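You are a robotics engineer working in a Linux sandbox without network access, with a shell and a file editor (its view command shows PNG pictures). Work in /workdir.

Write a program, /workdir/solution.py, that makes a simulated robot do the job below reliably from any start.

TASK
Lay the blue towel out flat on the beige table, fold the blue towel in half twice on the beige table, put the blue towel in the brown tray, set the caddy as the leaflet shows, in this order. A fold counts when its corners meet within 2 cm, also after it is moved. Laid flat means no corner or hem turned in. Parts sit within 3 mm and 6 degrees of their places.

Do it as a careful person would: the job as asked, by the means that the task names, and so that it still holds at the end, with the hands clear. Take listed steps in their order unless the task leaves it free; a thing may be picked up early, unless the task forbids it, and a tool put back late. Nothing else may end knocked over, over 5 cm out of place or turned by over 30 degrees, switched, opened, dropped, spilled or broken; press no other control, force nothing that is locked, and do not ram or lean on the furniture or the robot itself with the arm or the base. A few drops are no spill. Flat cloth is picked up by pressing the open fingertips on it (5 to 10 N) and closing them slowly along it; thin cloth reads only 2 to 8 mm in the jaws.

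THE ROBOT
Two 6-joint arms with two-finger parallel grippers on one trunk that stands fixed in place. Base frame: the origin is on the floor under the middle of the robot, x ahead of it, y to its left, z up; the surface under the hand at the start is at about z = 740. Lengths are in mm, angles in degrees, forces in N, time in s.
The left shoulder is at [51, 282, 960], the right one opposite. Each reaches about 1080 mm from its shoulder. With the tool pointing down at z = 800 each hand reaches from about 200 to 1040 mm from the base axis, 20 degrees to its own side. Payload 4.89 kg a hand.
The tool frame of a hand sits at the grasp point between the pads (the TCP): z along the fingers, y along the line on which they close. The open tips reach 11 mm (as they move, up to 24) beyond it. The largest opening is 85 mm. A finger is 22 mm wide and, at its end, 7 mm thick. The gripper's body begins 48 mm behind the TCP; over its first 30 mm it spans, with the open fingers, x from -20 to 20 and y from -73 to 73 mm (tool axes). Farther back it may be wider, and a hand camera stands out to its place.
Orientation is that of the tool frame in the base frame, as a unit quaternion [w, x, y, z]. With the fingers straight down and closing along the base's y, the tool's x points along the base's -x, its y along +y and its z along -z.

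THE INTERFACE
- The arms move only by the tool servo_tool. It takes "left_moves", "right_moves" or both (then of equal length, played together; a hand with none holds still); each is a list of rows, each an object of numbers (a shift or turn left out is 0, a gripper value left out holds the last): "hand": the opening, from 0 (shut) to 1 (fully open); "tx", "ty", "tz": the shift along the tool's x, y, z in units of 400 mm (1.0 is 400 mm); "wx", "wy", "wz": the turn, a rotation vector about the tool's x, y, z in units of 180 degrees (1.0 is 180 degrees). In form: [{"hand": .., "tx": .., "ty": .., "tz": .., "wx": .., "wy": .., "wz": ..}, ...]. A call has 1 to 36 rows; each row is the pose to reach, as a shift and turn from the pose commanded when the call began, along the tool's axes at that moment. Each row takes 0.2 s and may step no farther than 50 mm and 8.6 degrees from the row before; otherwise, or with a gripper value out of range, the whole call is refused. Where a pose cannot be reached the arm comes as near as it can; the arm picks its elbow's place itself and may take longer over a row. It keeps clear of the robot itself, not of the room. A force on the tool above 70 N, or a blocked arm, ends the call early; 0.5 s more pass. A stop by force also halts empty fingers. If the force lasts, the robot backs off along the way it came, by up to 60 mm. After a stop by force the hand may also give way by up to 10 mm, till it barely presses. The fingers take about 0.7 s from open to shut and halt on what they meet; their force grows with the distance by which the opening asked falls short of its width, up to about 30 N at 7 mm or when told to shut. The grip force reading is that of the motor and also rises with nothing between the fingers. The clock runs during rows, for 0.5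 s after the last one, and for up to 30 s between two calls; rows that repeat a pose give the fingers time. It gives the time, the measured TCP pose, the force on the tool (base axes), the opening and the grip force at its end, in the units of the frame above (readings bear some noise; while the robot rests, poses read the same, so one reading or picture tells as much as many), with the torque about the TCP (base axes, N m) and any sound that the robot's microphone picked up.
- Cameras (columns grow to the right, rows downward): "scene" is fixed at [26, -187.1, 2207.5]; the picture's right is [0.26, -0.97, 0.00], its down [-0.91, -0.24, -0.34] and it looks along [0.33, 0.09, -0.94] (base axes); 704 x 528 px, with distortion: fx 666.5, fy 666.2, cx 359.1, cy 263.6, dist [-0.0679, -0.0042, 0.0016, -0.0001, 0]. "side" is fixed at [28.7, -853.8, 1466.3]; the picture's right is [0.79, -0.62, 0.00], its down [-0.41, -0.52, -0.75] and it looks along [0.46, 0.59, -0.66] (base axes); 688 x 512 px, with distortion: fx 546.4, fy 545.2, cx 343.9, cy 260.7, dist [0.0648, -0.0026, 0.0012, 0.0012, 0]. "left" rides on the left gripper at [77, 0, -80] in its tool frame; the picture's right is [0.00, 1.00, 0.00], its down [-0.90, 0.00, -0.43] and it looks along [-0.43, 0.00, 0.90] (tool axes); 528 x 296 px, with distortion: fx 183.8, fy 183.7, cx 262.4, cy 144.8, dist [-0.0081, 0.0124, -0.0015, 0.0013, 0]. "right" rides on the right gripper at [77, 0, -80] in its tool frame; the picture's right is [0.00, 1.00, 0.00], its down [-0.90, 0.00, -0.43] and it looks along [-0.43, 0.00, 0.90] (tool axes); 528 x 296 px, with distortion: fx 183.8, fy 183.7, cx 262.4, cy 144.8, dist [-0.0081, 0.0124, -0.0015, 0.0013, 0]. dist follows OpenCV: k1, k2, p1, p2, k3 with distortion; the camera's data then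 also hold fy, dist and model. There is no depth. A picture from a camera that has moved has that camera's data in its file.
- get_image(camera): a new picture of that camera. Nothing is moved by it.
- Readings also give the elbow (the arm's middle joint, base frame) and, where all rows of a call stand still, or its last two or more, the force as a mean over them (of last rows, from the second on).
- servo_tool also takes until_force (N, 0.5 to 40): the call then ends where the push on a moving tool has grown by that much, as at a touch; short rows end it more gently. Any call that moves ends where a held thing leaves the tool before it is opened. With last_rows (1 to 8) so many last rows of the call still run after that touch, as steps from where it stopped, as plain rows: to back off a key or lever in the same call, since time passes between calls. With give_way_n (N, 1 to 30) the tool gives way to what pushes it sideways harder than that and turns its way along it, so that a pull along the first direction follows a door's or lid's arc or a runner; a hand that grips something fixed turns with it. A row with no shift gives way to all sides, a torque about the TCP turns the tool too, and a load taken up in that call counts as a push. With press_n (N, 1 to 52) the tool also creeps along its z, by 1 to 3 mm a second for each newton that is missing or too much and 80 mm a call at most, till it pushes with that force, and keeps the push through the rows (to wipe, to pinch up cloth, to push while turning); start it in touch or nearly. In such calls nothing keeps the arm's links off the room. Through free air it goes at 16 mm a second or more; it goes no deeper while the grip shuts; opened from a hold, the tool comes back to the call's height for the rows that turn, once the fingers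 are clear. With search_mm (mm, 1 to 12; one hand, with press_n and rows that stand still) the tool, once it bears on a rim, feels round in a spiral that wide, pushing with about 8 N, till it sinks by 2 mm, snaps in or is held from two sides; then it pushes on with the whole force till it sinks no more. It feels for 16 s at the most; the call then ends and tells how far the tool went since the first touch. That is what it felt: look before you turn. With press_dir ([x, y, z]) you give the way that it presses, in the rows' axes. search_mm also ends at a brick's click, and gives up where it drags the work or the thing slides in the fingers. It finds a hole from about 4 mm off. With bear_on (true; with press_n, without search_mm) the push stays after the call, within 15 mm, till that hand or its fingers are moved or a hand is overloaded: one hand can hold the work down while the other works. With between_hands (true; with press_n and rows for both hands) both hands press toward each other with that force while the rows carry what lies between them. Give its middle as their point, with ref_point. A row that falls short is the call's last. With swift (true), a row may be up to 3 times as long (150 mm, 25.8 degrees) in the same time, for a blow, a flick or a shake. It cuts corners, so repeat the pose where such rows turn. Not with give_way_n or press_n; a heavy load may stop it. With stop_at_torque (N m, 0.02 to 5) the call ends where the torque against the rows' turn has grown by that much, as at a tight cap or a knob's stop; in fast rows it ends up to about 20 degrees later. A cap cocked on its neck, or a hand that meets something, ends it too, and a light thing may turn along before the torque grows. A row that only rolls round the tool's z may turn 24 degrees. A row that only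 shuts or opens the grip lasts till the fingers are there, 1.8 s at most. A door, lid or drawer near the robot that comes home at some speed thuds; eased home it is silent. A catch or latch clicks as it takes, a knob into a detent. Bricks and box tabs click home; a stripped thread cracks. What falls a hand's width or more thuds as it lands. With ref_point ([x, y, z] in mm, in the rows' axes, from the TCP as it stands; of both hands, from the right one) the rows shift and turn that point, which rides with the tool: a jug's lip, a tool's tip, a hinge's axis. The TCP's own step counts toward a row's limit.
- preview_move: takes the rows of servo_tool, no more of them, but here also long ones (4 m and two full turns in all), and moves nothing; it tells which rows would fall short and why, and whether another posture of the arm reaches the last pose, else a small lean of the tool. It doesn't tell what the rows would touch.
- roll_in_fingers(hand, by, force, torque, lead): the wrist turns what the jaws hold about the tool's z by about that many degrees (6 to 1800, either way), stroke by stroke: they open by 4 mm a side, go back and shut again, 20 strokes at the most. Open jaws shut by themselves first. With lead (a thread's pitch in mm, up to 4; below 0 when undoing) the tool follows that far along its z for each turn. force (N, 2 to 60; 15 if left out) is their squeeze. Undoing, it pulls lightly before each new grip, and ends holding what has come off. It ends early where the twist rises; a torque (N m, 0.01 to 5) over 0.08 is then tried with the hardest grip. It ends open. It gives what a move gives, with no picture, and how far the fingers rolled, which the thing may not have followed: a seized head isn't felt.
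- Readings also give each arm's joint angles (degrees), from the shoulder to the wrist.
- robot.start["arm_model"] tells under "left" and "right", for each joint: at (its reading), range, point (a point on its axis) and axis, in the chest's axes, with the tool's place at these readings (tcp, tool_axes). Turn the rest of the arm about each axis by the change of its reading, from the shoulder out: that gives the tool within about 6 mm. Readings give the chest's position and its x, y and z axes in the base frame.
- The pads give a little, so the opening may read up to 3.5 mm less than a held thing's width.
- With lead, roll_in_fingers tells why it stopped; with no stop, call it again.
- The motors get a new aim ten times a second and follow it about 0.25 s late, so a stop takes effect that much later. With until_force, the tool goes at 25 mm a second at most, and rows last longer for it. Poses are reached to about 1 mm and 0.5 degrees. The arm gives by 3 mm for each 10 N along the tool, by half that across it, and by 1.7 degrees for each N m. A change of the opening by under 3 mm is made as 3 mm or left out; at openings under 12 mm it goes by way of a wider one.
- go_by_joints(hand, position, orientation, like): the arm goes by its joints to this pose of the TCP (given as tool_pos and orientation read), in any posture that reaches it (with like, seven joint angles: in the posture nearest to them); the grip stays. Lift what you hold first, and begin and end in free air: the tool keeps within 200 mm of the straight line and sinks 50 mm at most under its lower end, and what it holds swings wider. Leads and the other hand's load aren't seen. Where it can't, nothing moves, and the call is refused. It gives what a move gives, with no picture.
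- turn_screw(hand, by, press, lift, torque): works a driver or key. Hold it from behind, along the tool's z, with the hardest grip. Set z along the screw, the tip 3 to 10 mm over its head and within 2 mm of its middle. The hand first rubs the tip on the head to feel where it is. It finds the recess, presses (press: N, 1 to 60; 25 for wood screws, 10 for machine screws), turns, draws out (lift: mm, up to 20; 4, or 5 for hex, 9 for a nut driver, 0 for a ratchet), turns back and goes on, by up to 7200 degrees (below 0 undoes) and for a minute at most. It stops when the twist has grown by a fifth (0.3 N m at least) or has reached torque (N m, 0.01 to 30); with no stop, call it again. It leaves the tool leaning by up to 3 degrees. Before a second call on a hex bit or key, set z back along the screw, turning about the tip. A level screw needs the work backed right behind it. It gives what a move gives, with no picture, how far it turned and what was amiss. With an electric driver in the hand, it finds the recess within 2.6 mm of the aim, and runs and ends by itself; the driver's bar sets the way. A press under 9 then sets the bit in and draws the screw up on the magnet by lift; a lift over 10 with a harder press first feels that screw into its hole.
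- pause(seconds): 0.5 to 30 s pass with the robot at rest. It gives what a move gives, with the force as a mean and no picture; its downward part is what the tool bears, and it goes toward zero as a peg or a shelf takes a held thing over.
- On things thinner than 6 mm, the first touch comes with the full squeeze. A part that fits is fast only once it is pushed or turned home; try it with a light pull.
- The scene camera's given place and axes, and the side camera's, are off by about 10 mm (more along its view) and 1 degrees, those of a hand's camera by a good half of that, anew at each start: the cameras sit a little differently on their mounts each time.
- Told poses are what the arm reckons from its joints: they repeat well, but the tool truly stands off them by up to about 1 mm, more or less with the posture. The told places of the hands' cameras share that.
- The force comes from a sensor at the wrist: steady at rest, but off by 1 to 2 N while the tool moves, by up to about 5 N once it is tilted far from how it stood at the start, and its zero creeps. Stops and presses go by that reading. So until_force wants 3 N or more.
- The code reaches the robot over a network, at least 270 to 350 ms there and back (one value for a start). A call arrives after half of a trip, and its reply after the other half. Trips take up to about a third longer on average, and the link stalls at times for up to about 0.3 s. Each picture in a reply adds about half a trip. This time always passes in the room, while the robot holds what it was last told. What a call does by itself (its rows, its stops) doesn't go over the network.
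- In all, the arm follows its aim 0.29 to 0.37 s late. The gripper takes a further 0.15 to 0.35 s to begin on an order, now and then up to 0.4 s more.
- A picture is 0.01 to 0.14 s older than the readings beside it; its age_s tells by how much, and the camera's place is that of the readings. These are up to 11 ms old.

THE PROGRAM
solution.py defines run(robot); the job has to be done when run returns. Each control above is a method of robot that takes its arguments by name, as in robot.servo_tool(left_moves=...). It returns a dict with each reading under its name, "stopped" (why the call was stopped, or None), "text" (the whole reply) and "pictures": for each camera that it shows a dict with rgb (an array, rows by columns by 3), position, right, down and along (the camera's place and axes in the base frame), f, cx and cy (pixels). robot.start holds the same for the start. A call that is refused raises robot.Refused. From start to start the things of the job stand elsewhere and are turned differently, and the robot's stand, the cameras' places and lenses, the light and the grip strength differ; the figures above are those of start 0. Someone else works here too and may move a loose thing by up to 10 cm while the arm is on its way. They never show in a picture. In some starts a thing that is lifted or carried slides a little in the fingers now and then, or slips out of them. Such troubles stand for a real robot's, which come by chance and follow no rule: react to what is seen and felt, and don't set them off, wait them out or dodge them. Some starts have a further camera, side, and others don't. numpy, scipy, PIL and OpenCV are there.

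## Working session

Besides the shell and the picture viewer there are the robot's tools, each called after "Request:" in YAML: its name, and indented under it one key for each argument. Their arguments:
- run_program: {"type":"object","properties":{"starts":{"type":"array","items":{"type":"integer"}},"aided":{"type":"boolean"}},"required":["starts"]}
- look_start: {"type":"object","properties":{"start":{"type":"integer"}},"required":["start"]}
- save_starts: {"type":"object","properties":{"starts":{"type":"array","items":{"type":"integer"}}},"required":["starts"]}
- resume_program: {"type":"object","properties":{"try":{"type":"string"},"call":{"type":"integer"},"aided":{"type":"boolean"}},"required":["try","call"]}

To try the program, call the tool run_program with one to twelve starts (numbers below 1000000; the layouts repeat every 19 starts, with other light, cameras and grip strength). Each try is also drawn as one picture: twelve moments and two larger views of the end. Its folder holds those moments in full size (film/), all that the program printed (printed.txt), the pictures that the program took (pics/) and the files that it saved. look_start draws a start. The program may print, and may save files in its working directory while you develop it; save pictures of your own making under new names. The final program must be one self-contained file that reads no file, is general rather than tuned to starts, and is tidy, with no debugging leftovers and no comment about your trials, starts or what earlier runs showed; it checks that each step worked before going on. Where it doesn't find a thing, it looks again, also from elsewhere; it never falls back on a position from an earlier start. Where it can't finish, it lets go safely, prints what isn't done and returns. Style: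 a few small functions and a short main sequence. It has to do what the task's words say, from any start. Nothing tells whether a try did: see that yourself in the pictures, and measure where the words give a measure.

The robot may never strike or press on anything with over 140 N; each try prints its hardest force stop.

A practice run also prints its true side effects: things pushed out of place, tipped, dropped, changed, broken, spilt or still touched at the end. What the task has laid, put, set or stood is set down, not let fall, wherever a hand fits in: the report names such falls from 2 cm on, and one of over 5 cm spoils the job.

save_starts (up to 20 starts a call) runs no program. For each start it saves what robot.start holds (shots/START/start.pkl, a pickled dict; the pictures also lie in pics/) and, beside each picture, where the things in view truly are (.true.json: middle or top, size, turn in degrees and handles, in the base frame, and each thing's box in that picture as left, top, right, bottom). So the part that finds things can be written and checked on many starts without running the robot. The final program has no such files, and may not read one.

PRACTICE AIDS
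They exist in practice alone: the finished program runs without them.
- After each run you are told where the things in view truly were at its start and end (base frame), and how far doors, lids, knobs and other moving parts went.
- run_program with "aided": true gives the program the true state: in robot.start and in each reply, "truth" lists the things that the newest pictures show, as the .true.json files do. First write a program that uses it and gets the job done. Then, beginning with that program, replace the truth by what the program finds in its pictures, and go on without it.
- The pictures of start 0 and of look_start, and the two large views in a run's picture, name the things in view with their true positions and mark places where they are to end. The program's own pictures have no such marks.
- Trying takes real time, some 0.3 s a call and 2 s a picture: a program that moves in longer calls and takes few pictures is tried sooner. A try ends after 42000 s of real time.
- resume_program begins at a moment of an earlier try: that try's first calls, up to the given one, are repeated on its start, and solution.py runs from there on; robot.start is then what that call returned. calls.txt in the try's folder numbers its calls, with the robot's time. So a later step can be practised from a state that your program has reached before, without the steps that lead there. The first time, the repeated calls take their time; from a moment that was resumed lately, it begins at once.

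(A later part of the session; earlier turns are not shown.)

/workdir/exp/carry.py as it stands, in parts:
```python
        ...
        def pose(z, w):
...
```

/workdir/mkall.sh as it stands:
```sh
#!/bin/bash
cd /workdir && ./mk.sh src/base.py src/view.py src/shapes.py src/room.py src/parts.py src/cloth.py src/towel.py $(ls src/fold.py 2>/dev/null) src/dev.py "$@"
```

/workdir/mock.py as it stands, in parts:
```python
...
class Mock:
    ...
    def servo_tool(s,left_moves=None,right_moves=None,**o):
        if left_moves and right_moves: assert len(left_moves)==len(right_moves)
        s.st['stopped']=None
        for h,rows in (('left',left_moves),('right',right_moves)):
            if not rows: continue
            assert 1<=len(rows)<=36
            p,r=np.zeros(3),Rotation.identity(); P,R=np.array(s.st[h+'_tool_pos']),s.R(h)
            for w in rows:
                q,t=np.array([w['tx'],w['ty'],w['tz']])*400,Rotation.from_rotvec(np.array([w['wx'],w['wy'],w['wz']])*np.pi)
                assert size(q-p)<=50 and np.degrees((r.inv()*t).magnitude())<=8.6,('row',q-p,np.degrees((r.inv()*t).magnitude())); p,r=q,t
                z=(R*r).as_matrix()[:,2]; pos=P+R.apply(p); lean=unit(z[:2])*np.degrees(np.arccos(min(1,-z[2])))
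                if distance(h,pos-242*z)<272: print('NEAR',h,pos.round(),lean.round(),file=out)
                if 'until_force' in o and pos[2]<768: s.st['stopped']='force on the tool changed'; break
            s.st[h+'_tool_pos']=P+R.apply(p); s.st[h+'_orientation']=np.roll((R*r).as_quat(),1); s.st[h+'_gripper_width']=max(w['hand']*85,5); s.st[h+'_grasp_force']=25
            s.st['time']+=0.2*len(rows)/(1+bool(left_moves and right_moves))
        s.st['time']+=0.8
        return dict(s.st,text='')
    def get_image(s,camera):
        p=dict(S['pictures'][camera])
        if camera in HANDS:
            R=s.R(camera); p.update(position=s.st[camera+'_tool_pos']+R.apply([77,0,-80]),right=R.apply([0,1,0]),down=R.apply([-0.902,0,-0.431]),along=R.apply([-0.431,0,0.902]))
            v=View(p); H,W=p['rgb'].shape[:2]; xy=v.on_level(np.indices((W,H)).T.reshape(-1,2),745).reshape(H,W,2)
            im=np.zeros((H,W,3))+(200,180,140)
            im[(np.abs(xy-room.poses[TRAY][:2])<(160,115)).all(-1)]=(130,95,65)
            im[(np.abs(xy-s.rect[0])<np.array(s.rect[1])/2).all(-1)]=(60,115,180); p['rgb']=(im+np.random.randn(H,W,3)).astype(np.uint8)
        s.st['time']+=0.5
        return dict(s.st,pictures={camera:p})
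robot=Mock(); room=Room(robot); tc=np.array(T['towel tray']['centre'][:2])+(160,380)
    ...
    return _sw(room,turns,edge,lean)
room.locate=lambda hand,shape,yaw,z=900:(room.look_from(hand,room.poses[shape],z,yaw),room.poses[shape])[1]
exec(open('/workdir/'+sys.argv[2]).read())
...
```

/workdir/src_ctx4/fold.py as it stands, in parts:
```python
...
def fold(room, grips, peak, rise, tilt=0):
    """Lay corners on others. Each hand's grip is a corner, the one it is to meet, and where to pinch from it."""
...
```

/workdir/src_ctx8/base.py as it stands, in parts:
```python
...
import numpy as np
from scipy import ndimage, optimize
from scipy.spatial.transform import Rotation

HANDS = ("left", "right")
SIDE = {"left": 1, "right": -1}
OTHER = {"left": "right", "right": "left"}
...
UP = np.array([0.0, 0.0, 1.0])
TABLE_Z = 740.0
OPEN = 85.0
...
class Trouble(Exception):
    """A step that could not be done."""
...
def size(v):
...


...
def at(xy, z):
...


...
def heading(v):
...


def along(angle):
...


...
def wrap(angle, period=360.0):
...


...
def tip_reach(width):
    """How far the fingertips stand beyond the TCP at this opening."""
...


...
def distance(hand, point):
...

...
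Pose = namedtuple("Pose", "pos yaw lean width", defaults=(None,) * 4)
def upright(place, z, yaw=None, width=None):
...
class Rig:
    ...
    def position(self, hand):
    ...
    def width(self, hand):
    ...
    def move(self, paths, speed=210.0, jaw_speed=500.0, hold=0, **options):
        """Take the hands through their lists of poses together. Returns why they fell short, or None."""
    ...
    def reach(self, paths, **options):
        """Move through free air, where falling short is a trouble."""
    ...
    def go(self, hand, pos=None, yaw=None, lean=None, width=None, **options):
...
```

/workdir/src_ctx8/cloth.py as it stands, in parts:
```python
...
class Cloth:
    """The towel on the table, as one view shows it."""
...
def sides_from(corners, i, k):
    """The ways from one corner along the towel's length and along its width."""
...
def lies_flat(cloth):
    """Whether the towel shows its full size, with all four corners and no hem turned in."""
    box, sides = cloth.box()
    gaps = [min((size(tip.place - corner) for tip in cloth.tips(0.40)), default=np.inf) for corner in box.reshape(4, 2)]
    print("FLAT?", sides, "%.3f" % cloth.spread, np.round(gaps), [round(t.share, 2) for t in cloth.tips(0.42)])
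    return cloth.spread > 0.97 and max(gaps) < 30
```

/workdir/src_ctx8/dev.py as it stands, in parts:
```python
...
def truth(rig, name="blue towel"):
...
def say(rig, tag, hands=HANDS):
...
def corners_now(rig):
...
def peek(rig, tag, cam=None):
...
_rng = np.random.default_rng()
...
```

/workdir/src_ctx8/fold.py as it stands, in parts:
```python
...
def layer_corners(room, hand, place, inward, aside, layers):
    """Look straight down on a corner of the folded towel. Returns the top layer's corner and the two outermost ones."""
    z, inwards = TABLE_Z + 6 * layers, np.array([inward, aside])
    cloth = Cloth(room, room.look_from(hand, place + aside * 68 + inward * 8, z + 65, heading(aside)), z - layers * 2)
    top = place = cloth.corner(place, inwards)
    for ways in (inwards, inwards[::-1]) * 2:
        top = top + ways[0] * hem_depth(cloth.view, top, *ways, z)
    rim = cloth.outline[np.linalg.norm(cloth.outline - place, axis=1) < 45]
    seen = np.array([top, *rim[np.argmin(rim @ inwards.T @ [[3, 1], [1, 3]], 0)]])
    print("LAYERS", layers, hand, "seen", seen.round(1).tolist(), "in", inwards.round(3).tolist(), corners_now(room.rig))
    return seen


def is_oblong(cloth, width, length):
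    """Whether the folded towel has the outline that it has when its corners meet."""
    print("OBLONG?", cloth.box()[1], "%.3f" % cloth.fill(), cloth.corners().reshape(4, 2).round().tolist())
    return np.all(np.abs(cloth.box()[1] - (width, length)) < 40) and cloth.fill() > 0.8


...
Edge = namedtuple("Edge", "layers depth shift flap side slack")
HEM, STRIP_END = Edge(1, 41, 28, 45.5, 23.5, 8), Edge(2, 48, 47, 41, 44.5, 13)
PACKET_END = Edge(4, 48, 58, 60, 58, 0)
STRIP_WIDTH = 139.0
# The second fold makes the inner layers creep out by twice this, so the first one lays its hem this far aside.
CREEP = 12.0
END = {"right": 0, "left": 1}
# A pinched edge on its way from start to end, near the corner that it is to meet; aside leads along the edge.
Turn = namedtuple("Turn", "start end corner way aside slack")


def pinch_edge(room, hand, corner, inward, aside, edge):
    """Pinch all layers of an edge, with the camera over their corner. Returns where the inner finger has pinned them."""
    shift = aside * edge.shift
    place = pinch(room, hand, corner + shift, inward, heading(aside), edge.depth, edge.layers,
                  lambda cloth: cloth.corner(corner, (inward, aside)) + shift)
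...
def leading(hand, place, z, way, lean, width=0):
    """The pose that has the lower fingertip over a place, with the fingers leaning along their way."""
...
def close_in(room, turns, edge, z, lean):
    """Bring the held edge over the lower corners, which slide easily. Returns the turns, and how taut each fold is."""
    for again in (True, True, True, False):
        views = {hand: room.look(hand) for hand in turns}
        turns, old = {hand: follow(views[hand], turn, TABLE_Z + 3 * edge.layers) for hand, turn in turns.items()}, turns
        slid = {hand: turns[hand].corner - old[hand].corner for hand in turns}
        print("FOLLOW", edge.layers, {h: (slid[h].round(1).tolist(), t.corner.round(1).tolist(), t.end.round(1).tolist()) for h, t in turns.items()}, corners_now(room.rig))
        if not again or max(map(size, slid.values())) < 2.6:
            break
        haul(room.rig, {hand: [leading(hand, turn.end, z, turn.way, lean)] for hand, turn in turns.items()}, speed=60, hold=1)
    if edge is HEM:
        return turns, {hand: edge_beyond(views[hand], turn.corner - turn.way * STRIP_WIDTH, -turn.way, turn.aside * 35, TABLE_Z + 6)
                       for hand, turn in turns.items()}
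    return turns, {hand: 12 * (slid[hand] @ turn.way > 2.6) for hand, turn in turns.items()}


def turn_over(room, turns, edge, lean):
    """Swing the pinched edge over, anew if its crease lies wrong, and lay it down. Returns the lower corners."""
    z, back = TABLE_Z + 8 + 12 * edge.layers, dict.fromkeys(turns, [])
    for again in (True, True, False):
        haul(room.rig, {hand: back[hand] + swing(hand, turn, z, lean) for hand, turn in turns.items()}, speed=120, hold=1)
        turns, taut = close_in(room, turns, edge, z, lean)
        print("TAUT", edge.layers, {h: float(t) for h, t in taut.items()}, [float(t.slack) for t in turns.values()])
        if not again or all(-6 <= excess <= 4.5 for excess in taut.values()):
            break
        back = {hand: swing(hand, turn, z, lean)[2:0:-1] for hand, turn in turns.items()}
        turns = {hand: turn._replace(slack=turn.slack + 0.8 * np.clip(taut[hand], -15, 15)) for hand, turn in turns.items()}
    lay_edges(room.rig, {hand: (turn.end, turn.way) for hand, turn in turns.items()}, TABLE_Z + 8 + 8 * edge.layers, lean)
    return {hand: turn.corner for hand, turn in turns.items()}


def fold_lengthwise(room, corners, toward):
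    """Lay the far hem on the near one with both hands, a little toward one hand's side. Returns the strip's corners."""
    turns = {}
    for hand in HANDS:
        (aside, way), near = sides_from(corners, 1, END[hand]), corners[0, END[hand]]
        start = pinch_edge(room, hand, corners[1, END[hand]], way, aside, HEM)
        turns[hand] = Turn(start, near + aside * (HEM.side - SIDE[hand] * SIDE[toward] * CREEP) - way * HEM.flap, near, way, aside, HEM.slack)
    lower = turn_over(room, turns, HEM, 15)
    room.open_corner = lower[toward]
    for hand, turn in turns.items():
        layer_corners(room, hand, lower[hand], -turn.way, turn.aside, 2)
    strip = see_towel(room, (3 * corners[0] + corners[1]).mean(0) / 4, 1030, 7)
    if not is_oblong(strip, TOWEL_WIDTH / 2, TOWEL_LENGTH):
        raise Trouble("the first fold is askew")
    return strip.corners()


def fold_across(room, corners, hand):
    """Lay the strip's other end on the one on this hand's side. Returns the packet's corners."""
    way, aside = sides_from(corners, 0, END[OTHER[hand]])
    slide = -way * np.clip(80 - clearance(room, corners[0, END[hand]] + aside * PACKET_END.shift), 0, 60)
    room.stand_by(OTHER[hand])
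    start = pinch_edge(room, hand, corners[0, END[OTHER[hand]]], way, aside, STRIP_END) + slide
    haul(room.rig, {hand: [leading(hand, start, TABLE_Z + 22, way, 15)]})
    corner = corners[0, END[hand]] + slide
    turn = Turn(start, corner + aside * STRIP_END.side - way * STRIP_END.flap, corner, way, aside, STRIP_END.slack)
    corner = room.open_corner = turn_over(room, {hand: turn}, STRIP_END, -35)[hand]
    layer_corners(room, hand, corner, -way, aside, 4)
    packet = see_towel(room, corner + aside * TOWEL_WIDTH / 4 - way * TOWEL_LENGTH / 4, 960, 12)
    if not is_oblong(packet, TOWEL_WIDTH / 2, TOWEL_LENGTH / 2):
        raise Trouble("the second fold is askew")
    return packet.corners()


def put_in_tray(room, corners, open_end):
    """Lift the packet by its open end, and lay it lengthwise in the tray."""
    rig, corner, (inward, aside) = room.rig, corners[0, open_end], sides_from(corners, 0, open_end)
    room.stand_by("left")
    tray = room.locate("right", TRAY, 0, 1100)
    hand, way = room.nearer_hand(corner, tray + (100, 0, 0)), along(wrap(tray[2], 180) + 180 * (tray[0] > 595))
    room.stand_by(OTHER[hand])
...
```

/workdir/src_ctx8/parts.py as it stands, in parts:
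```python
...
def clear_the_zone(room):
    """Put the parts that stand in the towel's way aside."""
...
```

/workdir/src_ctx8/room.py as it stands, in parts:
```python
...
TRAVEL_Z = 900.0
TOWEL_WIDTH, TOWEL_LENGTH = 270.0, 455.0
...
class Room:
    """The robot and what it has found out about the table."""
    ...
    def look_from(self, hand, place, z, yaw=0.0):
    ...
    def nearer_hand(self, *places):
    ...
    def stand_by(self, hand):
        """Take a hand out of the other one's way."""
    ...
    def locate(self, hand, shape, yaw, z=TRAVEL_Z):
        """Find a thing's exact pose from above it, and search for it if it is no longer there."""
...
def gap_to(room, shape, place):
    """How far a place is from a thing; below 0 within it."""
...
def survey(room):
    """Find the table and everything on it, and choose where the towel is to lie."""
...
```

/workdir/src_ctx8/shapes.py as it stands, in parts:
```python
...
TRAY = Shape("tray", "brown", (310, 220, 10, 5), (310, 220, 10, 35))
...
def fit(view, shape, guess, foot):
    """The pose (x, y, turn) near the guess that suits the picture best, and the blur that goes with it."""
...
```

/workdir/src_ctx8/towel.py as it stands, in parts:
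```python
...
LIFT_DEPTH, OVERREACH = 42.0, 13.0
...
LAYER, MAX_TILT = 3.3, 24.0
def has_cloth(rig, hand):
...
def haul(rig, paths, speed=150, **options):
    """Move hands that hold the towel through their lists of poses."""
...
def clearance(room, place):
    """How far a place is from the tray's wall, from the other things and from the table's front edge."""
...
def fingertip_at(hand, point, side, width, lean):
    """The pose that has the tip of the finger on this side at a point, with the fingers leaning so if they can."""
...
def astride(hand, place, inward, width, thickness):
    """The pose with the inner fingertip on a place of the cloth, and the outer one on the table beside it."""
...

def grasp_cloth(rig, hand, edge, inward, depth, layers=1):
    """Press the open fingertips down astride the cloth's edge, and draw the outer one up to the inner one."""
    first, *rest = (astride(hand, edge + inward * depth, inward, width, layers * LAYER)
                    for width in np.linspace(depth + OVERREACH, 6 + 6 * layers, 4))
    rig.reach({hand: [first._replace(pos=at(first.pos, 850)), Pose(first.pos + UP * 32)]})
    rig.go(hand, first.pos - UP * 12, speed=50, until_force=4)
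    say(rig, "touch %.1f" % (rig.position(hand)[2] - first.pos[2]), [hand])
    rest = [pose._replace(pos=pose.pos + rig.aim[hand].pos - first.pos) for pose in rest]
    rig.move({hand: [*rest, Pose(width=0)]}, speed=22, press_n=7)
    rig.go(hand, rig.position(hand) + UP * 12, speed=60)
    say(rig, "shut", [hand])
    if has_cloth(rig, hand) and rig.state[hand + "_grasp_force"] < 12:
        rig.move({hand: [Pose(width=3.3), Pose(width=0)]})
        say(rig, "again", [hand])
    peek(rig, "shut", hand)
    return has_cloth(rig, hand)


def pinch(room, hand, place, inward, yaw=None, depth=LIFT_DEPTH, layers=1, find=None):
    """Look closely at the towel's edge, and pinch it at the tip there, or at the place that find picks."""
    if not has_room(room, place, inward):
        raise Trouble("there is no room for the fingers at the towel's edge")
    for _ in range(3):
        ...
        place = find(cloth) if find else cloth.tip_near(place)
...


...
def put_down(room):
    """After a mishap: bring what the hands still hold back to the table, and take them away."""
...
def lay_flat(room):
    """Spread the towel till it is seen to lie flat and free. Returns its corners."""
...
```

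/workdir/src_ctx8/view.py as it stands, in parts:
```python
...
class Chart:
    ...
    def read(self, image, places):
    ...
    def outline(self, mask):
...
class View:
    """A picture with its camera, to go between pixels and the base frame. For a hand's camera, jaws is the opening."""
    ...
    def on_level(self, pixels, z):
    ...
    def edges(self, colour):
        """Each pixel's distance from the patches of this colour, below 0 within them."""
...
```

```bash
cd /workdir && python3 - <<'E'
import re
p='src/towel.py'; s=open(p).read()
old=s[s.index('def grasp_cloth'):s.index('def pinch(room')]
new='''def gather(rig, hand, first, *rest):
    """Press the open fingertips on the cloth at the first pose, and close them through the others."""
    rig.reach({hand: [first._replace(pos=at(first.pos, 850)), Pose(first.pos + UP * 32)]})
    rig.go(hand, first.pos - UP * 12, speed=50, until_force=4)
    say(rig, "touch %.1f" % (rig.position(hand)[2] - first.pos[2]), [hand])
    rest = [pose._replace(pos=pose.pos + rig.aim[hand].pos - first.pos) for pose in rest]
    rig.move({hand: [*rest, Pose(width=0)]}, speed=22, press_n=7)
    rig.go(hand, rig.position(hand) + UP * 12, speed=60)
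    say(rig, "shut", [hand])
    if has_cloth(rig, hand) and rig.state[hand + "_grasp_force"] < 12:
        rig.move({hand: [Pose(width=3.3), Pose(width=0)]})
        say(rig, "again", [hand])
    peek(rig, "shut", hand)
    return has_cloth(rig, hand)


def grasp_cloth(rig, hand, edge, inward, depth, layers=1):
    """Stand the fingertips astride the cloth's edge, and draw the outer one up to the inner one."""
    widths = np.linspace(depth + OVERREACH, 6 + 6 * layers, 4)
    return gather(rig, hand, *(astride(hand, edge + inward * depth, inward, width, layers * LAYER) for width in widths))


'''
s=s.replace(old,new); open(p,'w').write(s)
p='src/cloth.py'; s=open(p).read()
s=s.replace('return cloth.spread > 0.97 and max(gaps) < 30','return cloth.spread > 0.985 and max(gaps) < 22'); open(p,'w').write(s)
p='src/fold.py'; s=open(p).read()
s=s.replace('''    rim = cloth.outline[np.linalg.norm(cloth.outline - place, axis=1) < 45]
    seen = np.array([top, *rim[np.argmin(rim @ inwards.T @ [[3, 1], [1, 3]], 0)]])
''','''    rim = cloth.view.on_level(np.argwhere((np.abs(cloth.view.edges("blue")) < 0.6) * cloth.view.clear)[:, ::-1], cloth.z)
    rim = rim[np.argsort(np.linalg.norm(rim - place, axis=1))[:150]]
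    seen = np.array([top, *rim[np.argmin(rim @ inwards.T @ [[2.2, 1], [1, 2.2]], 0)]])
''')
s=s.replace('''def is_oblong(cloth''','''def hem_gap(room, hand, turn):
    """How far apart two corners lie after the first fold. A hidden lower corner is taken to lie where last seen."""
    top, *outer = layer_corners(room, hand, turn.corner, -turn.way, turn.aside, 2)
    gap = max(size(place - top) for place in outer)
    print("GAP1", hand, "%.1f %.1f" % (gap, size(turn.corner - top)))
    return gap if gap > 6 else size(turn.corner - top)


def packet_gap(room, hand, packet, layers):
    """How far apart the corners lie after the second fold."""
    gap = spatial.distance.pdist(layer_corners(room, hand, *packet, layers)).max()
    print("GAP2", hand, "%.1f" % gap, corners_now(room.rig))
    return gap


def is_oblong(cloth''')
s=s.replace('PACKET_END = Edge(4, 48, 58, 60, 58, 0)\n','')
s=s.replace('''Turn = namedtuple("Turn", "start end corner way aside slack")
''','''Turn = namedtuple("Turn", "start end corner way aside slack")
# The towel folded twice: where its corners meet, and the ways from there along its length and its width.
Packet = namedtuple("Packet", "corner inward aside")
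# Where the inner finger stands on the packet to lift it, counted along these ways.
PIN = np.array([107.0, 55.0])
TRAY_FLOOR = TABLE_Z + 5
''')
s=s.replace('''    """Swing the pinched edge over, anew if its crease lies wrong, and lay it down. Returns the lower corners."""''','''    """Swing the pinched edge over, anew if its crease lies wrong, and lay it down. Returns the turns as they ended."""''')
s=s.replace('''    return {hand: turn.corner for hand, turn in turns.items()}
''','''    return turns
''')
a=s.index('def fold_lengthwise')
s=s[:a]+'''def fold_lengthwise(room, corners, toward):
    """Lay the far hem on the near one with both hands, a little toward one hand's side. Returns the strip's corners."""
    turns = {}
    for hand in HANDS:
        (aside, way), near, ahead = sides_from(corners, 1, END[hand]), corners[0, END[hand]], SIDE[hand] * SIDE[toward]
        start = pinch_edge(room, hand, corners[1, END[hand]], way, aside, HEM)
        turns[hand] = Turn(start, near + aside * (HEM.side - ahead * CREEP) - way * (HEM.flap - ahead * 3), near, way, aside, HEM.slack)
    turns = turn_over(room, turns, HEM, 15)
    room.open_corner = turns[toward].corner
    if any(hem_gap(room, hand, turn) > 18.5 for hand, turn in turns.items()):
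        raise Trouble("the corners of the first fold don't meet")
    strip = see_towel(room, (3 * corners[0] + corners[1]).mean(0) / 4, 1030, 7)
    if not is_oblong(strip, TOWEL_WIDTH / 2, TOWEL_LENGTH):
        raise Trouble("the first fold is askew")
    return strip.corners()


def fold_across(room, corners, hand):
    """Lay the strip's other end on the one on this hand's side. Returns the packet."""
    way, aside = sides_from(corners, 0, END[OTHER[hand]])
    slide = -way * np.clip(80 - clearance(room, corners[0, END[hand]] + aside * 58), 0, 60)
    room.stand_by(OTHER[hand])
    start = pinch_edge(room, hand, corners[0, END[OTHER[hand]]], way, aside, STRIP_END) + slide
    haul(room.rig, {hand: [leading(hand, start, TABLE_Z + 22, way, 15)]})
    corner = corners[0, END[hand]] + slide
    turn = Turn(start, corner + aside * STRIP_END.side - way * STRIP_END.flap, corner, way, aside, STRIP_END.slack)
    corner = room.open_corner = turn_over(room, {hand: turn}, STRIP_END, -35)[hand].corner
    if packet_gap(room, hand, Packet(corner, -way, aside), 4) > GATE2:
        raise Trouble("the corners of the second fold don't meet")
    cloth = see_towel(room, corner + aside * TOWEL_WIDTH / 4 - way * TOWEL_LENGTH / 4, 960, 12)
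    if not is_oblong(cloth, TOWEL_WIDTH / 2, TOWEL_LENGTH / 2):
        raise Trouble("the second fold is askew")
    corners = cloth.corners()
    return Packet(corners[0, END[hand]], *sides_from(corners, 0, END[hand]))
GATE2 = 17.5


def spread_loop(rig, hand, pin, inward, floor):
    """Press the pinched loop down and open the jaws along it, with the inner finger standing still."""
    rig.move({hand: [fingertip_at(hand, at(pin, floor + 2), inward, 0, np.zeros(2))]}, speed=30, until_force=3.5)
    z = rig.aim[hand].pos[2] - tip_reach(0)
    say(rig, "pressed %.1f" % z, [hand])
    rig.move({hand: [fingertip_at(hand, at(pin, z), inward, width, np.zeros(2)) for width in np.linspace(20, OPEN, 5)]}, speed=22, press_n=4)
    peek(rig, "opened", hand)
    if LANDING[2]:
        rig.move({hand: [Pose(rig.aim[hand].pos - at(inward, 0) * LANDING[2])]}, speed=30, press_n=4)
    rig.go(hand, rig.aim[hand].pos + UP * 70, speed=70)
LANDING = (35, 15, 0)


def grip_packet(room, hand, packet):
    """Pinch a loop of all the packet's layers from above, near its open end. Returns where the inner finger stood."""
    corner, inward, aside = packet
    for _ in range(3):
        cloth = Cloth(room, room.look_from(hand, corner + aside * 58 + inward * 30, TRAVEL_Z, heading(aside)), TABLE_Z + 13)
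        corner = cloth.corner(corner, (inward, aside))
        pin = corner + PIN @ (inward, aside)
        gather(room.rig, hand, *(fingertip_at(hand, at(pin, TABLE_Z + 13), inward, width, np.zeros(2)) for width in np.linspace(OPEN, 30, 4)))
        if room.rig.width(hand) > 14:
            return pin
        spread_loop(room.rig, hand, pin, inward, TABLE_Z)
    raise Trouble("the fingers don't catch all layers of the folded towel")


def put_in_tray(room, packet):
    """Lift the packet and lay it lengthwise in the tray, its folded end first."""
    rig = room.rig
    room.stand_by("left")
    tray = room.locate("right", TRAY, 0, 1100)
    hand, way = room.nearer_hand(packet.corner, tray + (100, 0, 0)), along(wrap(tray[2], 180))
    room.stand_by(OTHER[hand])
    start, turn = grip_packet(room, hand, packet), wrap(heading(-way) - heading(packet.inward))
    aside = along(heading(packet.aside) + turn)
    laid = Packet(tray[:2] + way * (122 - LANDING[2] / 2) - aside * STRIP_WIDTH / 2, -way, aside)
    end, room.open_corner = laid.corner + PIN @ laid[1:], laid.corner
    lean, over, _ = LANDING
    haul(rig, {hand: [*(upright(start + packet.inward * run, z) for run, z in ((10, 850), (45, 945))),
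                      upright(end - way * (136 - LANDING[2] / 2), 945, rig.aim[hand].yaw + turn)]}, hold=2)
    peek(rig, "hung", hand)
    path = ((LANDING[2] / 2 - 136, 135, 0), (-100, 112, 0.3), (-20, 70, 1), (over, 55, 1), (0, 28, 1), (0, 28, 0))
    haul(rig, {hand: [fingertip_at(hand, at(end + way * run, TRAY_FLOOR + z), way, 0, way * lean * share) for run, z, share in path[:4]]}, speed=90, hold=1)
    peek(rig, "over", hand)
    haul(rig, {hand: [fingertip_at(hand, at(end + way * run, TRAY_FLOOR + z), way, 0, way * lean * share) for run, z, share in path[4:]]}, speed=50, hold=1)
    peek(rig, "low", hand)
    spread_loop(rig, hand, end, -way, TRAY_FLOOR)
    laid = laid._replace(corner=laid.corner + way * LANDING[2])
    room.laid = laid
    gap, cloth = packet_gap(room, hand, laid, 5), see_towel(room, tray[:2] - (20, 0), 1010, 17)
    room.poses[TRAY] = fit(cloth.view, TRAY, tray, TABLE_Z)[:3]
    room.last = cloth
    print("IN TRAY", room.poses[TRAY], max(gap_to(room, TRAY, place) for place in cloth.outline))
    if not is_oblong(cloth, TOWEL_WIDTH / 2, TOWEL_LENGTH / 2) or gap > 19 or max(gap_to(room, TRAY, place) for place in cloth.outline) > -7:
        raise Trouble("the towel doesn't lie neatly in the tray")


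def fold_twice(room, corners):
    hand = min(HANDS, key=lambda hand: max(distance(hand, corner) for corner in corners[0]) + 60 * SIDE[hand])
    return fold_across(room, fold_lengthwise(room, corners, hand), hand)


def stow_towel(room):
    """Lay the towel flat, fold it twice and put it in the tray; if a step goes wrong, begin again."""
    for _ in range(ROUNDS):
        corners = lay_flat(room)
        try:
            return put_in_tray(room, fold_twice(room, corners))
        except Trouble:
            put_down(room)
    raise Trouble("the towel could not be folded and put in the tray")
ROUNDS = 6
'''
open(p,'w').write(s)
p='src/base.py'; s=open(p).read(); s=s.replace('from scipy import ndimage, optimize\n','from scipy import ndimage, optimize, spatial\n'); open(p,'w').write(s)
E
cat > exp/land.py <<'E'


LANDINGS = [(35, 0, 0), (35, 15, 0), (35, 15, 20), (0, 25, 0), (0, 25, 30), (50, 0, 0), (20, 30, 0)]
GATE2 = 30
_hg = hem_gap
def hem_gap(*a):
    return _hg(*a) - 8


def spread_now(rig):
    t = truth(rig)
    c = np.array(t["own_corners"])[:, :2] if t else np.zeros((1, 2))
    return np.linalg.norm(c[:, None] - c, axis=-1).max()


class TimeUp(Exception):
    pass
_see = see_towel
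def see_towel(room, place, z, thickness=4):
    if thickness == 4 and room.rig.state["time"] > LIMIT - 220:
        raise TimeUp
    return _see(room, place, z, thickness)
LIMIT = 900


def carries(room, packet):
    global LANDING
    for k in [*_rng.permutation(len(LANDINGS))] * 2:
        LANDING, room.last = LANDINGS[k], None
        print("CARRY", LANDING, "t=%.0f" % room.rig.state["time"], "in", np.round(packet[1:], 3).tolist(), corners_now(room.rig))
        with contextlib.suppress(Trouble):
            put_in_tray(room, packet)
            print("STOWED")
        print("CARRIED", LANDING, "%.0f" % spread_now(room.rig), corners_now(room.rig))
        if room.last is None or spread_now(room.rig) > 32 or room.rig.state["time"] > LIMIT:
            return
        corners = room.last.corners()
        k = int(np.argmin(np.linalg.norm(corners[1] - room.laid.corner, axis=1)))
        packet = Packet(corners[1, k], *sides_from(corners, 1, k)[::-1])


def towel_round(room):
    import traceback
    try:
        print("ROUND t=%.0f" % room.rig.state["time"])
        carries(room, fold_twice(room, lay_flat(room)))
    except Trouble:
        pass
    except TimeUp:
        raise
    except Exception:
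        print("CRASH", traceback.format_exc())
    put_down(room)


def run(robot):
    room = Room(robot)
    with contextlib.suppress(Trouble, TimeUp):
        survey(room)
        print("SURVEY", room.table, room.zone)
        clear_the_zone(room)
        for _ in range(4):
            towel_round(room)
E
./mkall.sh exp/land.py
python3 - <<'E'
s=open('/workdir/mock.py').read()
s=s.replace("v=View(p);","v=View(p,np.zeros(2));").replace("max(w['hand']*85,5)","max(w['hand']*85,s.thick)").replace("s.n=0","s.n=0; s.thick=5")
s=s.replace("room.locate=lambda","""_sl=spread_loop
def spread_loop(rig,hand,pin,inward,floor):
    _sl(rig,hand,pin,inward,floor); robot.rect=(room.poses[TRAY][:2]+(8,0),(230,136)); robot.thick=5
_gp=grip_packet
def grip_packet(*a):
    robot.thick=17; return _gp(*a)
room.locate=lambda""")
open('/workdir/mock.py','w').write(s)
open('/workdir/m2.py','w').write('''packet=fold_twice(room,lay_flat(room))
carries(room,packet)
''')
E
for k in 8 12 4 0; do python3 mock.py $k m2.py 2>&1 | tail -5; grep -c CARRIED /tmp/mock/log.txt; grep -h "TROUBLE\|WHY" /tmp/mock/log.txt | sort | uniq -c; done
```

```text
1523 /workdir/solution.py
t 649.2999999999995
14
t 649.8999999999995
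14
t 661.2999999999993
14
t 649.2999999999996
14
```

Request:
run_program:
  starts: [76,77,78,79,80,81,83,84,86,87,88,94]
  aided: true

```text
start 76: the program ran to its end; ended at 735 s after 360 calls; force stops 0; side effects: none; picture: runs/029_start76/film.png
truly, at the start (base frame, mm): blue towel middle [503.0, -109.0, 762.0], its own corners [[437.0, -120.0, 743.0], [548.0, -200.0, 743.0], [568.0, 41.0, 744.0], [404.0, -145.0, 783.0]], 31% lying open; beige table top [628.0, -150.0, 740.0], turned -90.0 degrees; brown tray top [468.0, -530.0, 745.0], turned -90.0 degrees; tooth mug middle [431.0, -7.0, 784.0], turned 96.0 degrees; bud jar middle [414.0, 354.0, 775.0], turned 113.0 degrees; jar lid middle [450.0, 200.0, 754.0], turned -87.0 degrees; guest soap dish middle [356.0, 152.0, 751.0], turned 64.0 degrees; pink guest soap middle [462.0, 82.0, 752.0], turned 23.0 degrees; leaflet middle [817.0, 160.0, 873.0], turned -77.0 degrees; basin caddy middle [588.0, 215.0, 749.0], turned -90.0 degrees; towel tray middle [468.0, -530.0, 757.0], turned -90.0 degrees
truly, at the end (base frame, mm): blue towel middle [430.0, -170.0, 743.0], its own corners [[296.0, 57.0, 743.0], [568.0, 53.0, 753.0], [576.0, -390.0, 743.0], [301.0, -398.0, 745.0]], 100% lying open; beige table top [628.0, -150.0, 740.0], turned -90.0 degrees; brown tray top [468.0, -530.0, 745.0], turned -90.0 degrees; tooth mug middle [377.0, 260.0, 784.0], turned 91.0 degrees; bud jar middle [409.0, 357.0, 775.0], turned 116.0 degrees; jar lid middle [450.0, 200.0, 754.0], turned -87.0 degrees; guest soap dish middle [521.0, 404.0, 751.0], turned 64.0 degrees; pink guest soap middle [471.0, 286.0, 752.0], turned 23.0 degrees; basin caddy middle [588.0, 215.0, 749.0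], turned -90.0 degrees; towel tray middle [468.0, -530.0, 757.0], turned -90.0 degrees; leaflet middle [817.0, 160.0, 873.0], turned -77.0 degrees

start 77: the program ran to its end; ended at 697 s after 342 calls; force stops 0; side effects: none; picture: runs/029_start77/film.png
truly, at the start (base frame, mm): blue towel middle [851.0, -32.0, 761.0], its own corners [[789.0, -24.0, 743.0], [881.0, -112.0, 743.0], [951.0, 96.0, 743.0], [730.0, -13.0, 760.0]], 27% lying open; beige table top [928.0, -50.0, 740.0], turned -90.0 degrees; brown tray top [768.0, -430.0, 745.0], turned -90.0 degrees; tooth mug middle [769.0, 162.0, 784.0], turned -75.0 degrees; bud jar middle [770.0, 352.0, 775.0], turned -1.0 degrees; jar lid middle [672.0, 353.0, 754.0], turned 171.0 degrees; guest soap dish middle [666.0, 241.0, 751.0], turned 75.0 degrees; pink guest soap middle [779.0, 494.0, 752.0], turned -74.0 degrees; basin caddy middle [888.0, 315.0, 749.0], turned -90.0 degrees
truly, at the end (base frame, mm): blue towel middle [646.0, -147.0, 755.0], its own corners [[635.0, 60.0, 746.0], [734.0, -41.0, 755.0], [750.0, -225.0, 745.0], [644.0, -140.0, 742.0]], 37% lying open; beige table top [928.0, -50.0, 740.0], turned -90.0 degrees; brown tray top [768.0, -430.0, 745.0], turned -90.0 degrees; tooth mug middle [676.0, 448.0, 784.0], turned -75.0 degrees; bud jar middle [770.0, 352.0, 775.0], turned -1.0 degrees; jar lid middle [672.0, 353.0, 754.0], turned 171.0 degrees; guest soap dish middle [871.0, 539.0, 751.0], turned 75.0 degrees; pink guest soap middle [779.0, 494.0, 752.0], turned -74.0 degrees; towel tray middle [768.0, -430.0, 757.0], turned -90.0 degrees

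start 78: the program ran to its end; ended at 838 s after 413 calls; force stops 0; side effects: none; picture: runs/029_start78/film.png
truly, at the start (base frame, mm): blue towel middle [470.0, -170.0, 760.0], its own corners [[411.0, -188.0, 743.0], [537.0, -235.0, 744.0], [552.0, -15.0, 744.0], [353.0, -191.0, 755.0]], 30% lying open; beige table top [628.0, -200.0, 740.0], turned -90.0 degrees; brown tray top [468.0, -580.0, 745.0], turned -90.0 degrees; tooth mug middle [517.0, 372.0, 784.0], turned -138.0 degrees; bud jar middle [463.0, 97.0, 775.0], turned 116.0 degrees; jar lid middle [332.0, 220.0, 754.0], turned 31.0 degrees; guest soap dish middle [326.0, 21.0, 751.0], turned -2.0 degrees; pink guest soap middle [435.0, 204.0, 752.0], turned -176.0 degrees; basin caddy middle [588.0, 165.0, 749.0], turned -90.0 degrees; towel tray middle [468.0, -580.0, 757.0], turned -90.0 degrees; leaflet middle [832.0, -107.0, 873.0], turned -89.0 degrees
truly, at the end (base frame, mm): blue towel middle [464.0, -587.0, 761.0], its own corners [[546.0, -646.0, 765.0], [554.0, -649.0, 759.0], [552.0, -651.0, 754.0], [548.0, -649.0, 748.0]], 23% lying open; beige table top [628.0, -200.0, 740.0], turned -90.0 degrees; brown tray top [468.0, -580.0, 745.0], turned -90.0 degrees; tooth mug middle [517.0, 372.0, 784.0], turned -138.0 degrees; bud jar middle [387.0, 307.0, 775.0], turned 113.0 degrees; jar lid middle [332.0, 220.0, 754.0], turned 31.0 degrees; guest soap dish middle [476.0, 296.0, 751.0], turned -2.0 degrees; pink guest soap middle [435.0, 204.0, 752.0], turned -176.0 degrees; basin caddy middle [588.0, 165.0, 749.0], turned -90.0 degrees; towel tray middle [468.0, -580.0, 757.0], turned -90.0 degrees; pack of kitchen rolls middle [675.0, -1112.0, 1060.0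], turned -89.0 degrees

start 79: the program ran to its end; ended at 702 s after 345 calls; force stops 0; side effects: none; picture: runs/029_start79/film.png
truly, at the start (base frame, mm): blue towel middle [665.0, -229.0, 761.0], its own corners [[612.0, -257.0, 743.0], [730.0, -254.0, 743.0], [680.0, -64.0, 744.0], [566.0, -289.0, 768.0]], 28% lying open; beige table top [778.0, -200.0, 740.0], turned -90.0 degrees; brown tray top [618.0, -580.0, 745.0], turned -90.0 degrees; tooth mug middle [625.0, 18.0, 784.0], turned -13.0 degrees; bud jar middle [624.0, 215.0, 775.0], turned 88.0 degrees; jar lid middle [434.0, 284.0, 754.0], turned 33.0 degrees; guest soap dish middle [522.0, 97.0, 751.0], turned 150.0 degrees; pink guest soap middle [563.0, 371.0, 752.0], turned 179.0 degrees; towel tray middle [618.0, -580.0, 757.0], turned -90.0 degrees; basin caddy middle [738.0, 165.0, 749.0], turned -90.0 degrees
truly, at the end (base frame, mm): blue towel middle [558.0, -172.0, 749.0], its own corners [[471.0, -16.0, 743.0], [492.0, 62.0, 743.0], [723.0, -313.0, 747.0], [473.0, -410.0, 756.0]], 58% lying open; beige table top [778.0, -200.0, 740.0], turned -90.0 degrees; brown tray top [618.0, -580.0, 745.0], turned -90.0 degrees; tooth mug middle [525.0, 217.0, 784.0], turned -13.0 degrees; bud jar middle [624.0, 215.0, 775.0], turned 88.0 degrees; jar lid middle [434.0, 284.0, 754.0], turned 33.0 degrees; guest soap dish middle [660.0, 351.0, 751.0], turned 150.0 degrees; pink guest soap middle [563.0, 371.0, 752.0], turned 179.0 degrees; towel tray middle [618.0, -580.0, 757.0], turned -90.0 degrees; basin caddy middle [738.0, 165.0, 749.0], turned -90.0 degrees

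start 80: the program ran to its end; ended at 804 s after 418 calls; force stops 0; side effects: none; picture: runs/029_start80/film.png
truly, at the start (base frame, mm): blue towel middle [581.0, 265.0, 761.0], its own corners [[536.0, 234.0, 743.0], [657.0, 224.0, 743.0], [618.0, 439.0, 744.0], [477.0, 231.0, 759.0]], 30% lying open; beige table top [678.0, 300.0, 740.0], turned -90.0 degrees; brown tray top [518.0, -80.0, 745.0], turned -90.0 degrees; tooth mug middle [533.0, 773.0, 784.0], turned 172.0 degrees; bud jar middle [510.0, 664.0, 775.0], turned -164.0 degrees; jar lid middle [407.0, 509.0, 754.0], turned -88.0 degrees; guest soap dish middle [388.0, 605.0, 751.0], turned -89.0 degrees; pink guest soap middle [431.0, 784.0, 752.0], turned 49.0 degrees; towel tray middle [518.0, -80.0, 757.0], turned -90.0 degrees; basin caddy middle [638.0, 665.0, 749.0], turned -90.0 degrees
truly, at the end (base frame, mm): blue towel middle [523.0, -74.0, 763.0], its own corners [[619.0, -28.0, 755.0], [578.0, -19.0, 754.0], [574.0, -21.0, 748.0], [563.0, -19.0, 748.0]], 22% lying open; beige table top [678.0, 300.0, 740.0], turned -90.0 degrees; brown tray top [518.0, -80.0, 745.0], turned -90.0 degrees; tooth mug middle [533.0, 773.0, 784.0], turned 172.0 degrees; bud jar middle [495.0, 875.0, 775.0], turned -158.0 degrees; jar lid middle [500.0, 660.0, 754.0], turned -88.0 degrees; guest soap dish middle [385.0, 705.0, 751.0], turned -88.0 degrees; pink guest soap middle [430.0, 787.0, 752.0], turned 52.0 degrees; towel tray middle [518.0, -80.0, 757.0], turned -90.0 degrees; basin caddy middle [638.0, 665.0, 749.0], turned -90.0 degrees

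start 81: the program ran to its end; ended at 714 s after 354 calls; force stops 0; side effects: none; picture: runs/029_start81/film.png
truly, at the start (base frame, mm): blue towel middle [747.0, -122.0, 761.0], its own corners [[688.0, -149.0, 743.0], [821.0, -169.0, 743.0], [768.0, 47.0, 744.0], [667.0, -187.0, 762.0]], 30% lying open; beige table top [878.0, -100.0, 740.0], turned -90.0 degrees; brown tray top [718.0, -480.0, 745.0], turned -90.0 degrees; tooth mug middle [646.0, 451.0, 784.0], turned -36.0 degrees; bud jar middle [802.0, 433.0, 775.0], turned -83.0 degrees; jar lid middle [621.0, 244.0, 754.0], turned 17.0 degrees; guest soap dish middle [680.0, 83.0, 751.0], turned 149.0 degrees; pink guest soap middle [732.0, 226.0, 752.0], turned -6.0 degrees; basin caddy middle [838.0, 265.0, 749.0], turned -90.0 degrees
truly, at the end (base frame, mm): blue towel middle [651.0, -251.0, 756.0], its own corners [[710.0, -111.0, 743.0], [651.0, -93.0, 760.0], [726.0, -333.0, 743.0], [741.0, -194.0, 743.0]], 33% lying open; beige table top [878.0, -100.0, 740.0], turned -90.0 degrees; brown tray top [718.0, -480.0, 745.0], turned -90.0 degrees; tooth mug middle [646.0, 451.0, 784.0], turned -36.0 degrees; bud jar middle [802.0, 433.0, 775.0], turned -83.0 degrees; jar lid middle [619.0, 343.0, 754.0], turned 17.0 degrees; guest soap dish middle [710.0, 388.0, 751.0], turned 149.0 degrees; pink guest soap middle [660.0, 272.0, 752.0], turned -6.0 degrees

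start 83: the program ran to its end; ended at 704 s after 329 calls; force stops 0; side effects: none; picture: runs/029_start83/film.png
truly, at the start (base frame, mm): blue towel middle [754.0, -72.0, 762.0], its own corners [[685.0, -58.0, 743.0], [785.0, -153.0, 744.0], [846.0, 44.0, 743.0], [643.0, -48.0, 761.0]], 27% lying open; beige table top [828.0, -50.0, 740.0], turned -90.0 degrees; brown tray top [668.0, -430.0, 745.0], turned -90.0 degrees; tooth mug middle [680.0, 301.0, 784.0], turned -88.0 degrees; bud jar middle [676.0, 424.0, 775.0], turned 100.0 degrees; jar lid middle [574.0, 450.0, 754.0], turned -107.0 degrees; guest soap dish middle [558.0, 64.0, 751.0], turned -135.0 degrees; pink guest soap middle [681.0, 197.0, 752.0], turned 24.0 degrees; basin caddy middle [788.0, 315.0, 749.0], turned -90.0 degrees
truly, at the end (base frame, mm): blue towel middle [578.0, -68.0, 746.0], its own corners [[627.0, 110.0, 754.0], [643.0, 178.0, 743.0], [700.0, -267.0, 743.0], [480.0, -299.0, 772.0]], 68% lying open; beige table top [828.0, -50.0, 740.0], turned -90.0 degrees; brown tray top [668.0, -430.0, 745.0], turned -90.0 degrees; tooth mug middle [586.0, 343.0, 784.0], turned -88.0 degrees; bud jar middle [676.0, 424.0, 775.0], turned 100.0 degrees; jar lid middle [574.0, 450.0, 754.0], turned -107.0 degrees; guest soap dish middle [631.0, 528.0, 751.0], turned -134.0 degrees; pink guest soap middle [752.0, 533.0, 752.0], turned 25.0 degrees; towel tray middle [668.0, -430.0, 757.0], turned -90.0 degrees; basin caddy middle [788.0, 315.0, 749.0], turned -90.0 degrees

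start 84: the program ran to its end; ended at 715 s after 316 calls; force stops 0; side effects: none; picture: runs/029_start84/film.png
truly, at the start (base frame, mm): blue towel middle [515.0, -273.0, 764.0], its own corners [[449.0, -251.0, 743.0], [538.0, -364.0, 748.0], [625.0, -196.0, 743.0], [408.0, -203.0, 743.0]], 24% lying open; beige table top [578.0, -300.0, 740.0], turned -90.0 degrees; brown tray top [418.0, -680.0, 745.0], turned -90.0 degrees; tooth mug middle [427.0, 100.0, 784.0], turned -172.0 degrees; bud jar middle [343.0, 38.0, 775.0], turned -153.0 degrees; jar lid middle [306.0, 190.0, 754.0], turned 161.0 degrees; guest soap dish middle [472.0, 269.0, 751.0], turned -172.0 degrees; pink guest soap middle [395.0, -56.0, 752.0], turned 84.0 degrees; basin caddy middle [538.0, 65.0, 749.0], turned -90.0 degrees; leaflet middle [724.0, -150.0, 873.0], turned -86.0 degrees; towel tray middle [418.0, -680.0, 757.0], turned -90.0 degrees
truly, at the end (base frame, mm): blue towel middle [494.0, -287.0, 748.0], its own corners [[580.0, -522.0, 743.0], [319.0, -459.0, 751.0], [488.0, -55.0, 743.0], [521.0, -105.0, 743.0]], 67% lying open; beige table top [578.0, -300.0, 740.0], turned -90.0 degrees; brown tray top [418.0, -680.0, 745.0], turned -90.0 degrees; tooth mug middle [427.0, 100.0, 784.0], turned -172.0 degrees; bud jar middle [371.0, 267.0, 775.0], turned -149.0 degrees; jar lid middle [306.0, 190.0, 754.0], turned 161.0 degrees; guest soap dish middle [472.0, 269.0, 751.0], turned -172.0 degrees; pink guest soap middle [330.0, 72.0, 752.0], turned 84.0 degrees; leaflet middle [724.0, -150.0, 873.0], turned -86.0 degrees; basin caddy middle [538.0, 65.0, 749.0], turned -90.0 degrees; towel tray middle [418.0, -680.0, 757.0], turned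 -90.0 degrees

start 86: the program ran to its end; ended at 693 s after 312 calls; force stops 0; side effects: none; picture: runs/029_start86/film.png
truly, at the start (base frame, mm): blue towel middle [538.0, -129.0, 763.0], its own corners [[468.0, -106.0, 743.0], [558.0, -212.0, 743.0], [668.0, -65.0, 743.0], [437.0, -50.0, 751.0]], 25% lying open; beige table top [678.0, -100.0, 740.0], turned -90.0 degrees; brown tray top [518.0, -480.0, 745.0], turned -90.0 degrees; tooth mug middle [534.0, 100.0, 784.0], turned 86.0 degrees; bud jar middle [352.0, 281.0, 775.0], turned 167.0 degrees; jar lid middle [527.0, 320.0, 754.0], turned -74.0 degrees; guest soap dish middle [511.0, 427.0, 751.0], turned -64.0 degrees; pink guest soap middle [411.0, 189.0, 752.0], turned -180.0 degrees; basin caddy middle [638.0, 265.0, 749.0], turned -90.0 degrees; towel tray middle [518.0, -480.0, 757.0], turned -90.0 degrees; leaflet middle [862.0, 64.0, 873.0], turned -81.0 degrees
truly, at the end (base frame, mm): blue towel middle [435.0, -92.0, 751.0], its own corners [[386.0, -331.0, 743.0], [474.0, -112.0, 757.0], [340.0, 148.0, 743.0], [476.0, 62.0, 743.0]], 46% lying open; beige table top [678.0, -100.0, 740.0], turned -90.0 degrees; brown tray top [518.0, -480.0, 745.0], turned -90.0 degrees; tooth mug middle [415.0, 358.0, 784.0], turned 86.0 degrees; bud jar middle [352.0, 281.0, 775.0], turned 167.0 degrees; jar lid middle [527.0, 320.0, 754.0], turned -74.0 degrees; guest soap dish middle [511.0, 427.0, 751.0], turned -64.0 degrees; pink guest soap middle [394.0, 478.0, 752.0], turned -180.0 degrees; towel tray middle [518.0, -480.0, 757.0], turned -90.0 degrees; basin caddy middle [638.0, 265.0, 749.0], turned -90.0 degrees

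start 87: the program ran to its end; ended at 909 s after 464 calls; force stops 0; side effects: none; picture: runs/029_start87/film.png
truly, at the start (base frame, mm): blue towel middle [556.0, -44.0, 765.0], its own corners [[485.0, -49.0, 743.0], [601.0, -134.0, 743.0], [621.0, 85.0, 744.0], [434.0, -46.0, 756.0]], 25% lying open; beige table top [728.0, -50.0, 740.0], turned -90.0 degrees; brown tray top [568.0, -430.0, 745.0], turned -90.0 degrees; tooth mug middle [533.0, 99.0, 784.0], turned -64.0 degrees; bud jar middle [418.0, 99.0, 775.0], turned 18.0 degrees; jar lid middle [539.0, 318.0, 754.0], turned -129.0 degrees; guest soap dish middle [489.0, 486.0, 751.0], turned 122.0 degrees; pink guest soap middle [629.0, 160.0, 752.0], turned -88.0 degrees; basin caddy middle [688.0, 315.0, 749.0], turned -90.0 degrees; towel tray middle [568.0, -430.0, 757.0], turned -90.0 degrees
truly, at the end (base frame, mm): blue towel middle [572.0, -427.0, 764.0], its own corners [[637.0, -485.0, 772.0], [626.0, -486.0, 756.0], [616.0, -496.0, 751.0], [609.0, -492.0, 748.0]], 21% lying open; beige table top [728.0, -50.0, 740.0], turned -90.0 degrees; brown tray top [568.0, -430.0, 745.0], turned -90.0 degrees; tooth mug middle [445.0, 344.0, 784.0], turned -64.0 degrees; bud jar middle [616.0, 510.0, 775.0], turned 18.0 degrees; jar lid middle [539.0, 318.0, 754.0], turned -129.0 degrees; guest soap dish middle [489.0, 486.0, 751.0], turned 122.0 degrees; pink guest soap middle [561.0, 415.0, 752.0], turned -88.0 degrees; towel tray middle [568.0, -430.0, 757.0], turned -90.0 degrees; basin caddy middle [688.0, 315.0, 749.0], turned -90.0 degrees

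start 88: the program ran to its end; ended at 694 s after 348 calls; force stops 0; side effects: none; picture: runs/029_start88/film.png
truly, at the start (base frame, mm): blue towel middle [754.0, -186.0, 763.0], its own corners [[695.0, -188.0, 743.0], [800.0, -259.0, 744.0], [835.0, -60.0, 743.0], [643.0, -213.0, 759.0]], 27% lying open; beige table top [928.0, -150.0, 740.0], turned -90.0 degrees; brown tray top [768.0, -530.0, 745.0], turned -90.0 degrees; tooth mug middle [731.0, 210.0, 784.0], turned -166.0 degrees; bud jar middle [666.0, 361.0, 775.0], turned -157.0 degrees; jar lid middle [757.0, 322.0, 754.0], turned -36.0 degrees; guest soap dish middle [625.0, 260.0, 751.0], turned -112.0 degrees; pink guest soap middle [728.0, 39.0, 752.0], turned 32.0 degrees; towel tray middle [768.0, -530.0, 757.0], turned -90.0 degrees
truly, at the end (base frame, mm): blue towel middle [703.0, -144.0, 750.0], its own corners [[750.0, 104.0, 762.0], [616.0, 24.0, 743.0], [690.0, -412.0, 766.0], [823.0, -193.0, 744.0]], 48% lying open; beige table top [928.0, -150.0, 740.0], turned -90.0 degrees; brown tray top [768.0, -530.0, 745.0], turned -90.0 degrees; tooth mug middle [809.0, 407.0, 784.0], turned -164.0 degrees; bud jar middle [666.0, 361.0, 775.0], turned -157.0 degrees; jar lid middle [757.0, 322.0, 754.0], turned -36.0 degrees; guest soap dish middle [625.0, 260.0, 751.0], turned -112.0 degrees; pink guest soap middle [739.0, 221.0, 752.0], turned 32.0 degrees; towel tray middle [768.0, -530.0, 757.0], turned -90.0 degrees

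start 94: the program ran to its end; ended at 924 s after 479 calls; force stops 0; side effects: none; picture: runs/029_start94/film.png
truly, at the start (base frame, mm): blue towel middle [504.0, 22.0, 761.0], its own corners [[444.0, 12.0, 743.0], [552.0, -61.0, 743.0], [575.0, 168.0, 744.0], [406.0, -4.0, 756.0]], 30% lying open; beige table top [628.0, 50.0, 740.0], turned -90.0 degrees; brown tray top [468.0, -330.0, 745.0], turned -90.0 degrees; tooth mug middle [462.0, 420.0, 784.0], turned -44.0 degrees; bud jar middle [324.0, 329.0, 775.0], turned -124.0 degrees; jar lid middle [395.0, 539.0, 754.0], turned 143.0 degrees; guest soap dish middle [470.0, 238.0, 751.0], turned 109.0 degrees; pink guest soap middle [351.0, 443.0, 752.0], turned -129.0 degrees; leaflet middle [808.0, 148.0, 873.0], turned -91.0 degrees; basin caddy middle [588.0, 415.0, 749.0], turned -90.0 degrees
truly, at the end (base frame, mm): blue towel middle [487.0, -328.0, 762.0], its own corners [[560.0, -394.0, 753.0], [556.0, -393.0, 748.0], [551.0, -392.0, 770.0], [564.0, -392.0, 760.0]], 22% lying open; beige table top [628.0, 50.0, 740.0], turned -90.0 degrees; brown tray top [468.0, -330.0, 745.0], turned -90.0 degrees; tooth mug middle [480.0, 590.0, 784.0], turned -44.0 degrees; bud jar middle [460.0, 440.0, 775.0], turned -123.0 degrees; jar lid middle [395.0, 539.0, 754.0], turned 143.0 degrees; guest soap dish middle [350.0, 624.0, 751.0], turned 109.0 degrees; pink guest soap middle [351.0, 443.0, 752.0], turned -129.0 degrees; towel tray middle [468.0, -330.0, 757.0], turned -90.0 degrees; basin caddy middle [588.0, 415.0, 749.0], turned -90.0 degrees
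```

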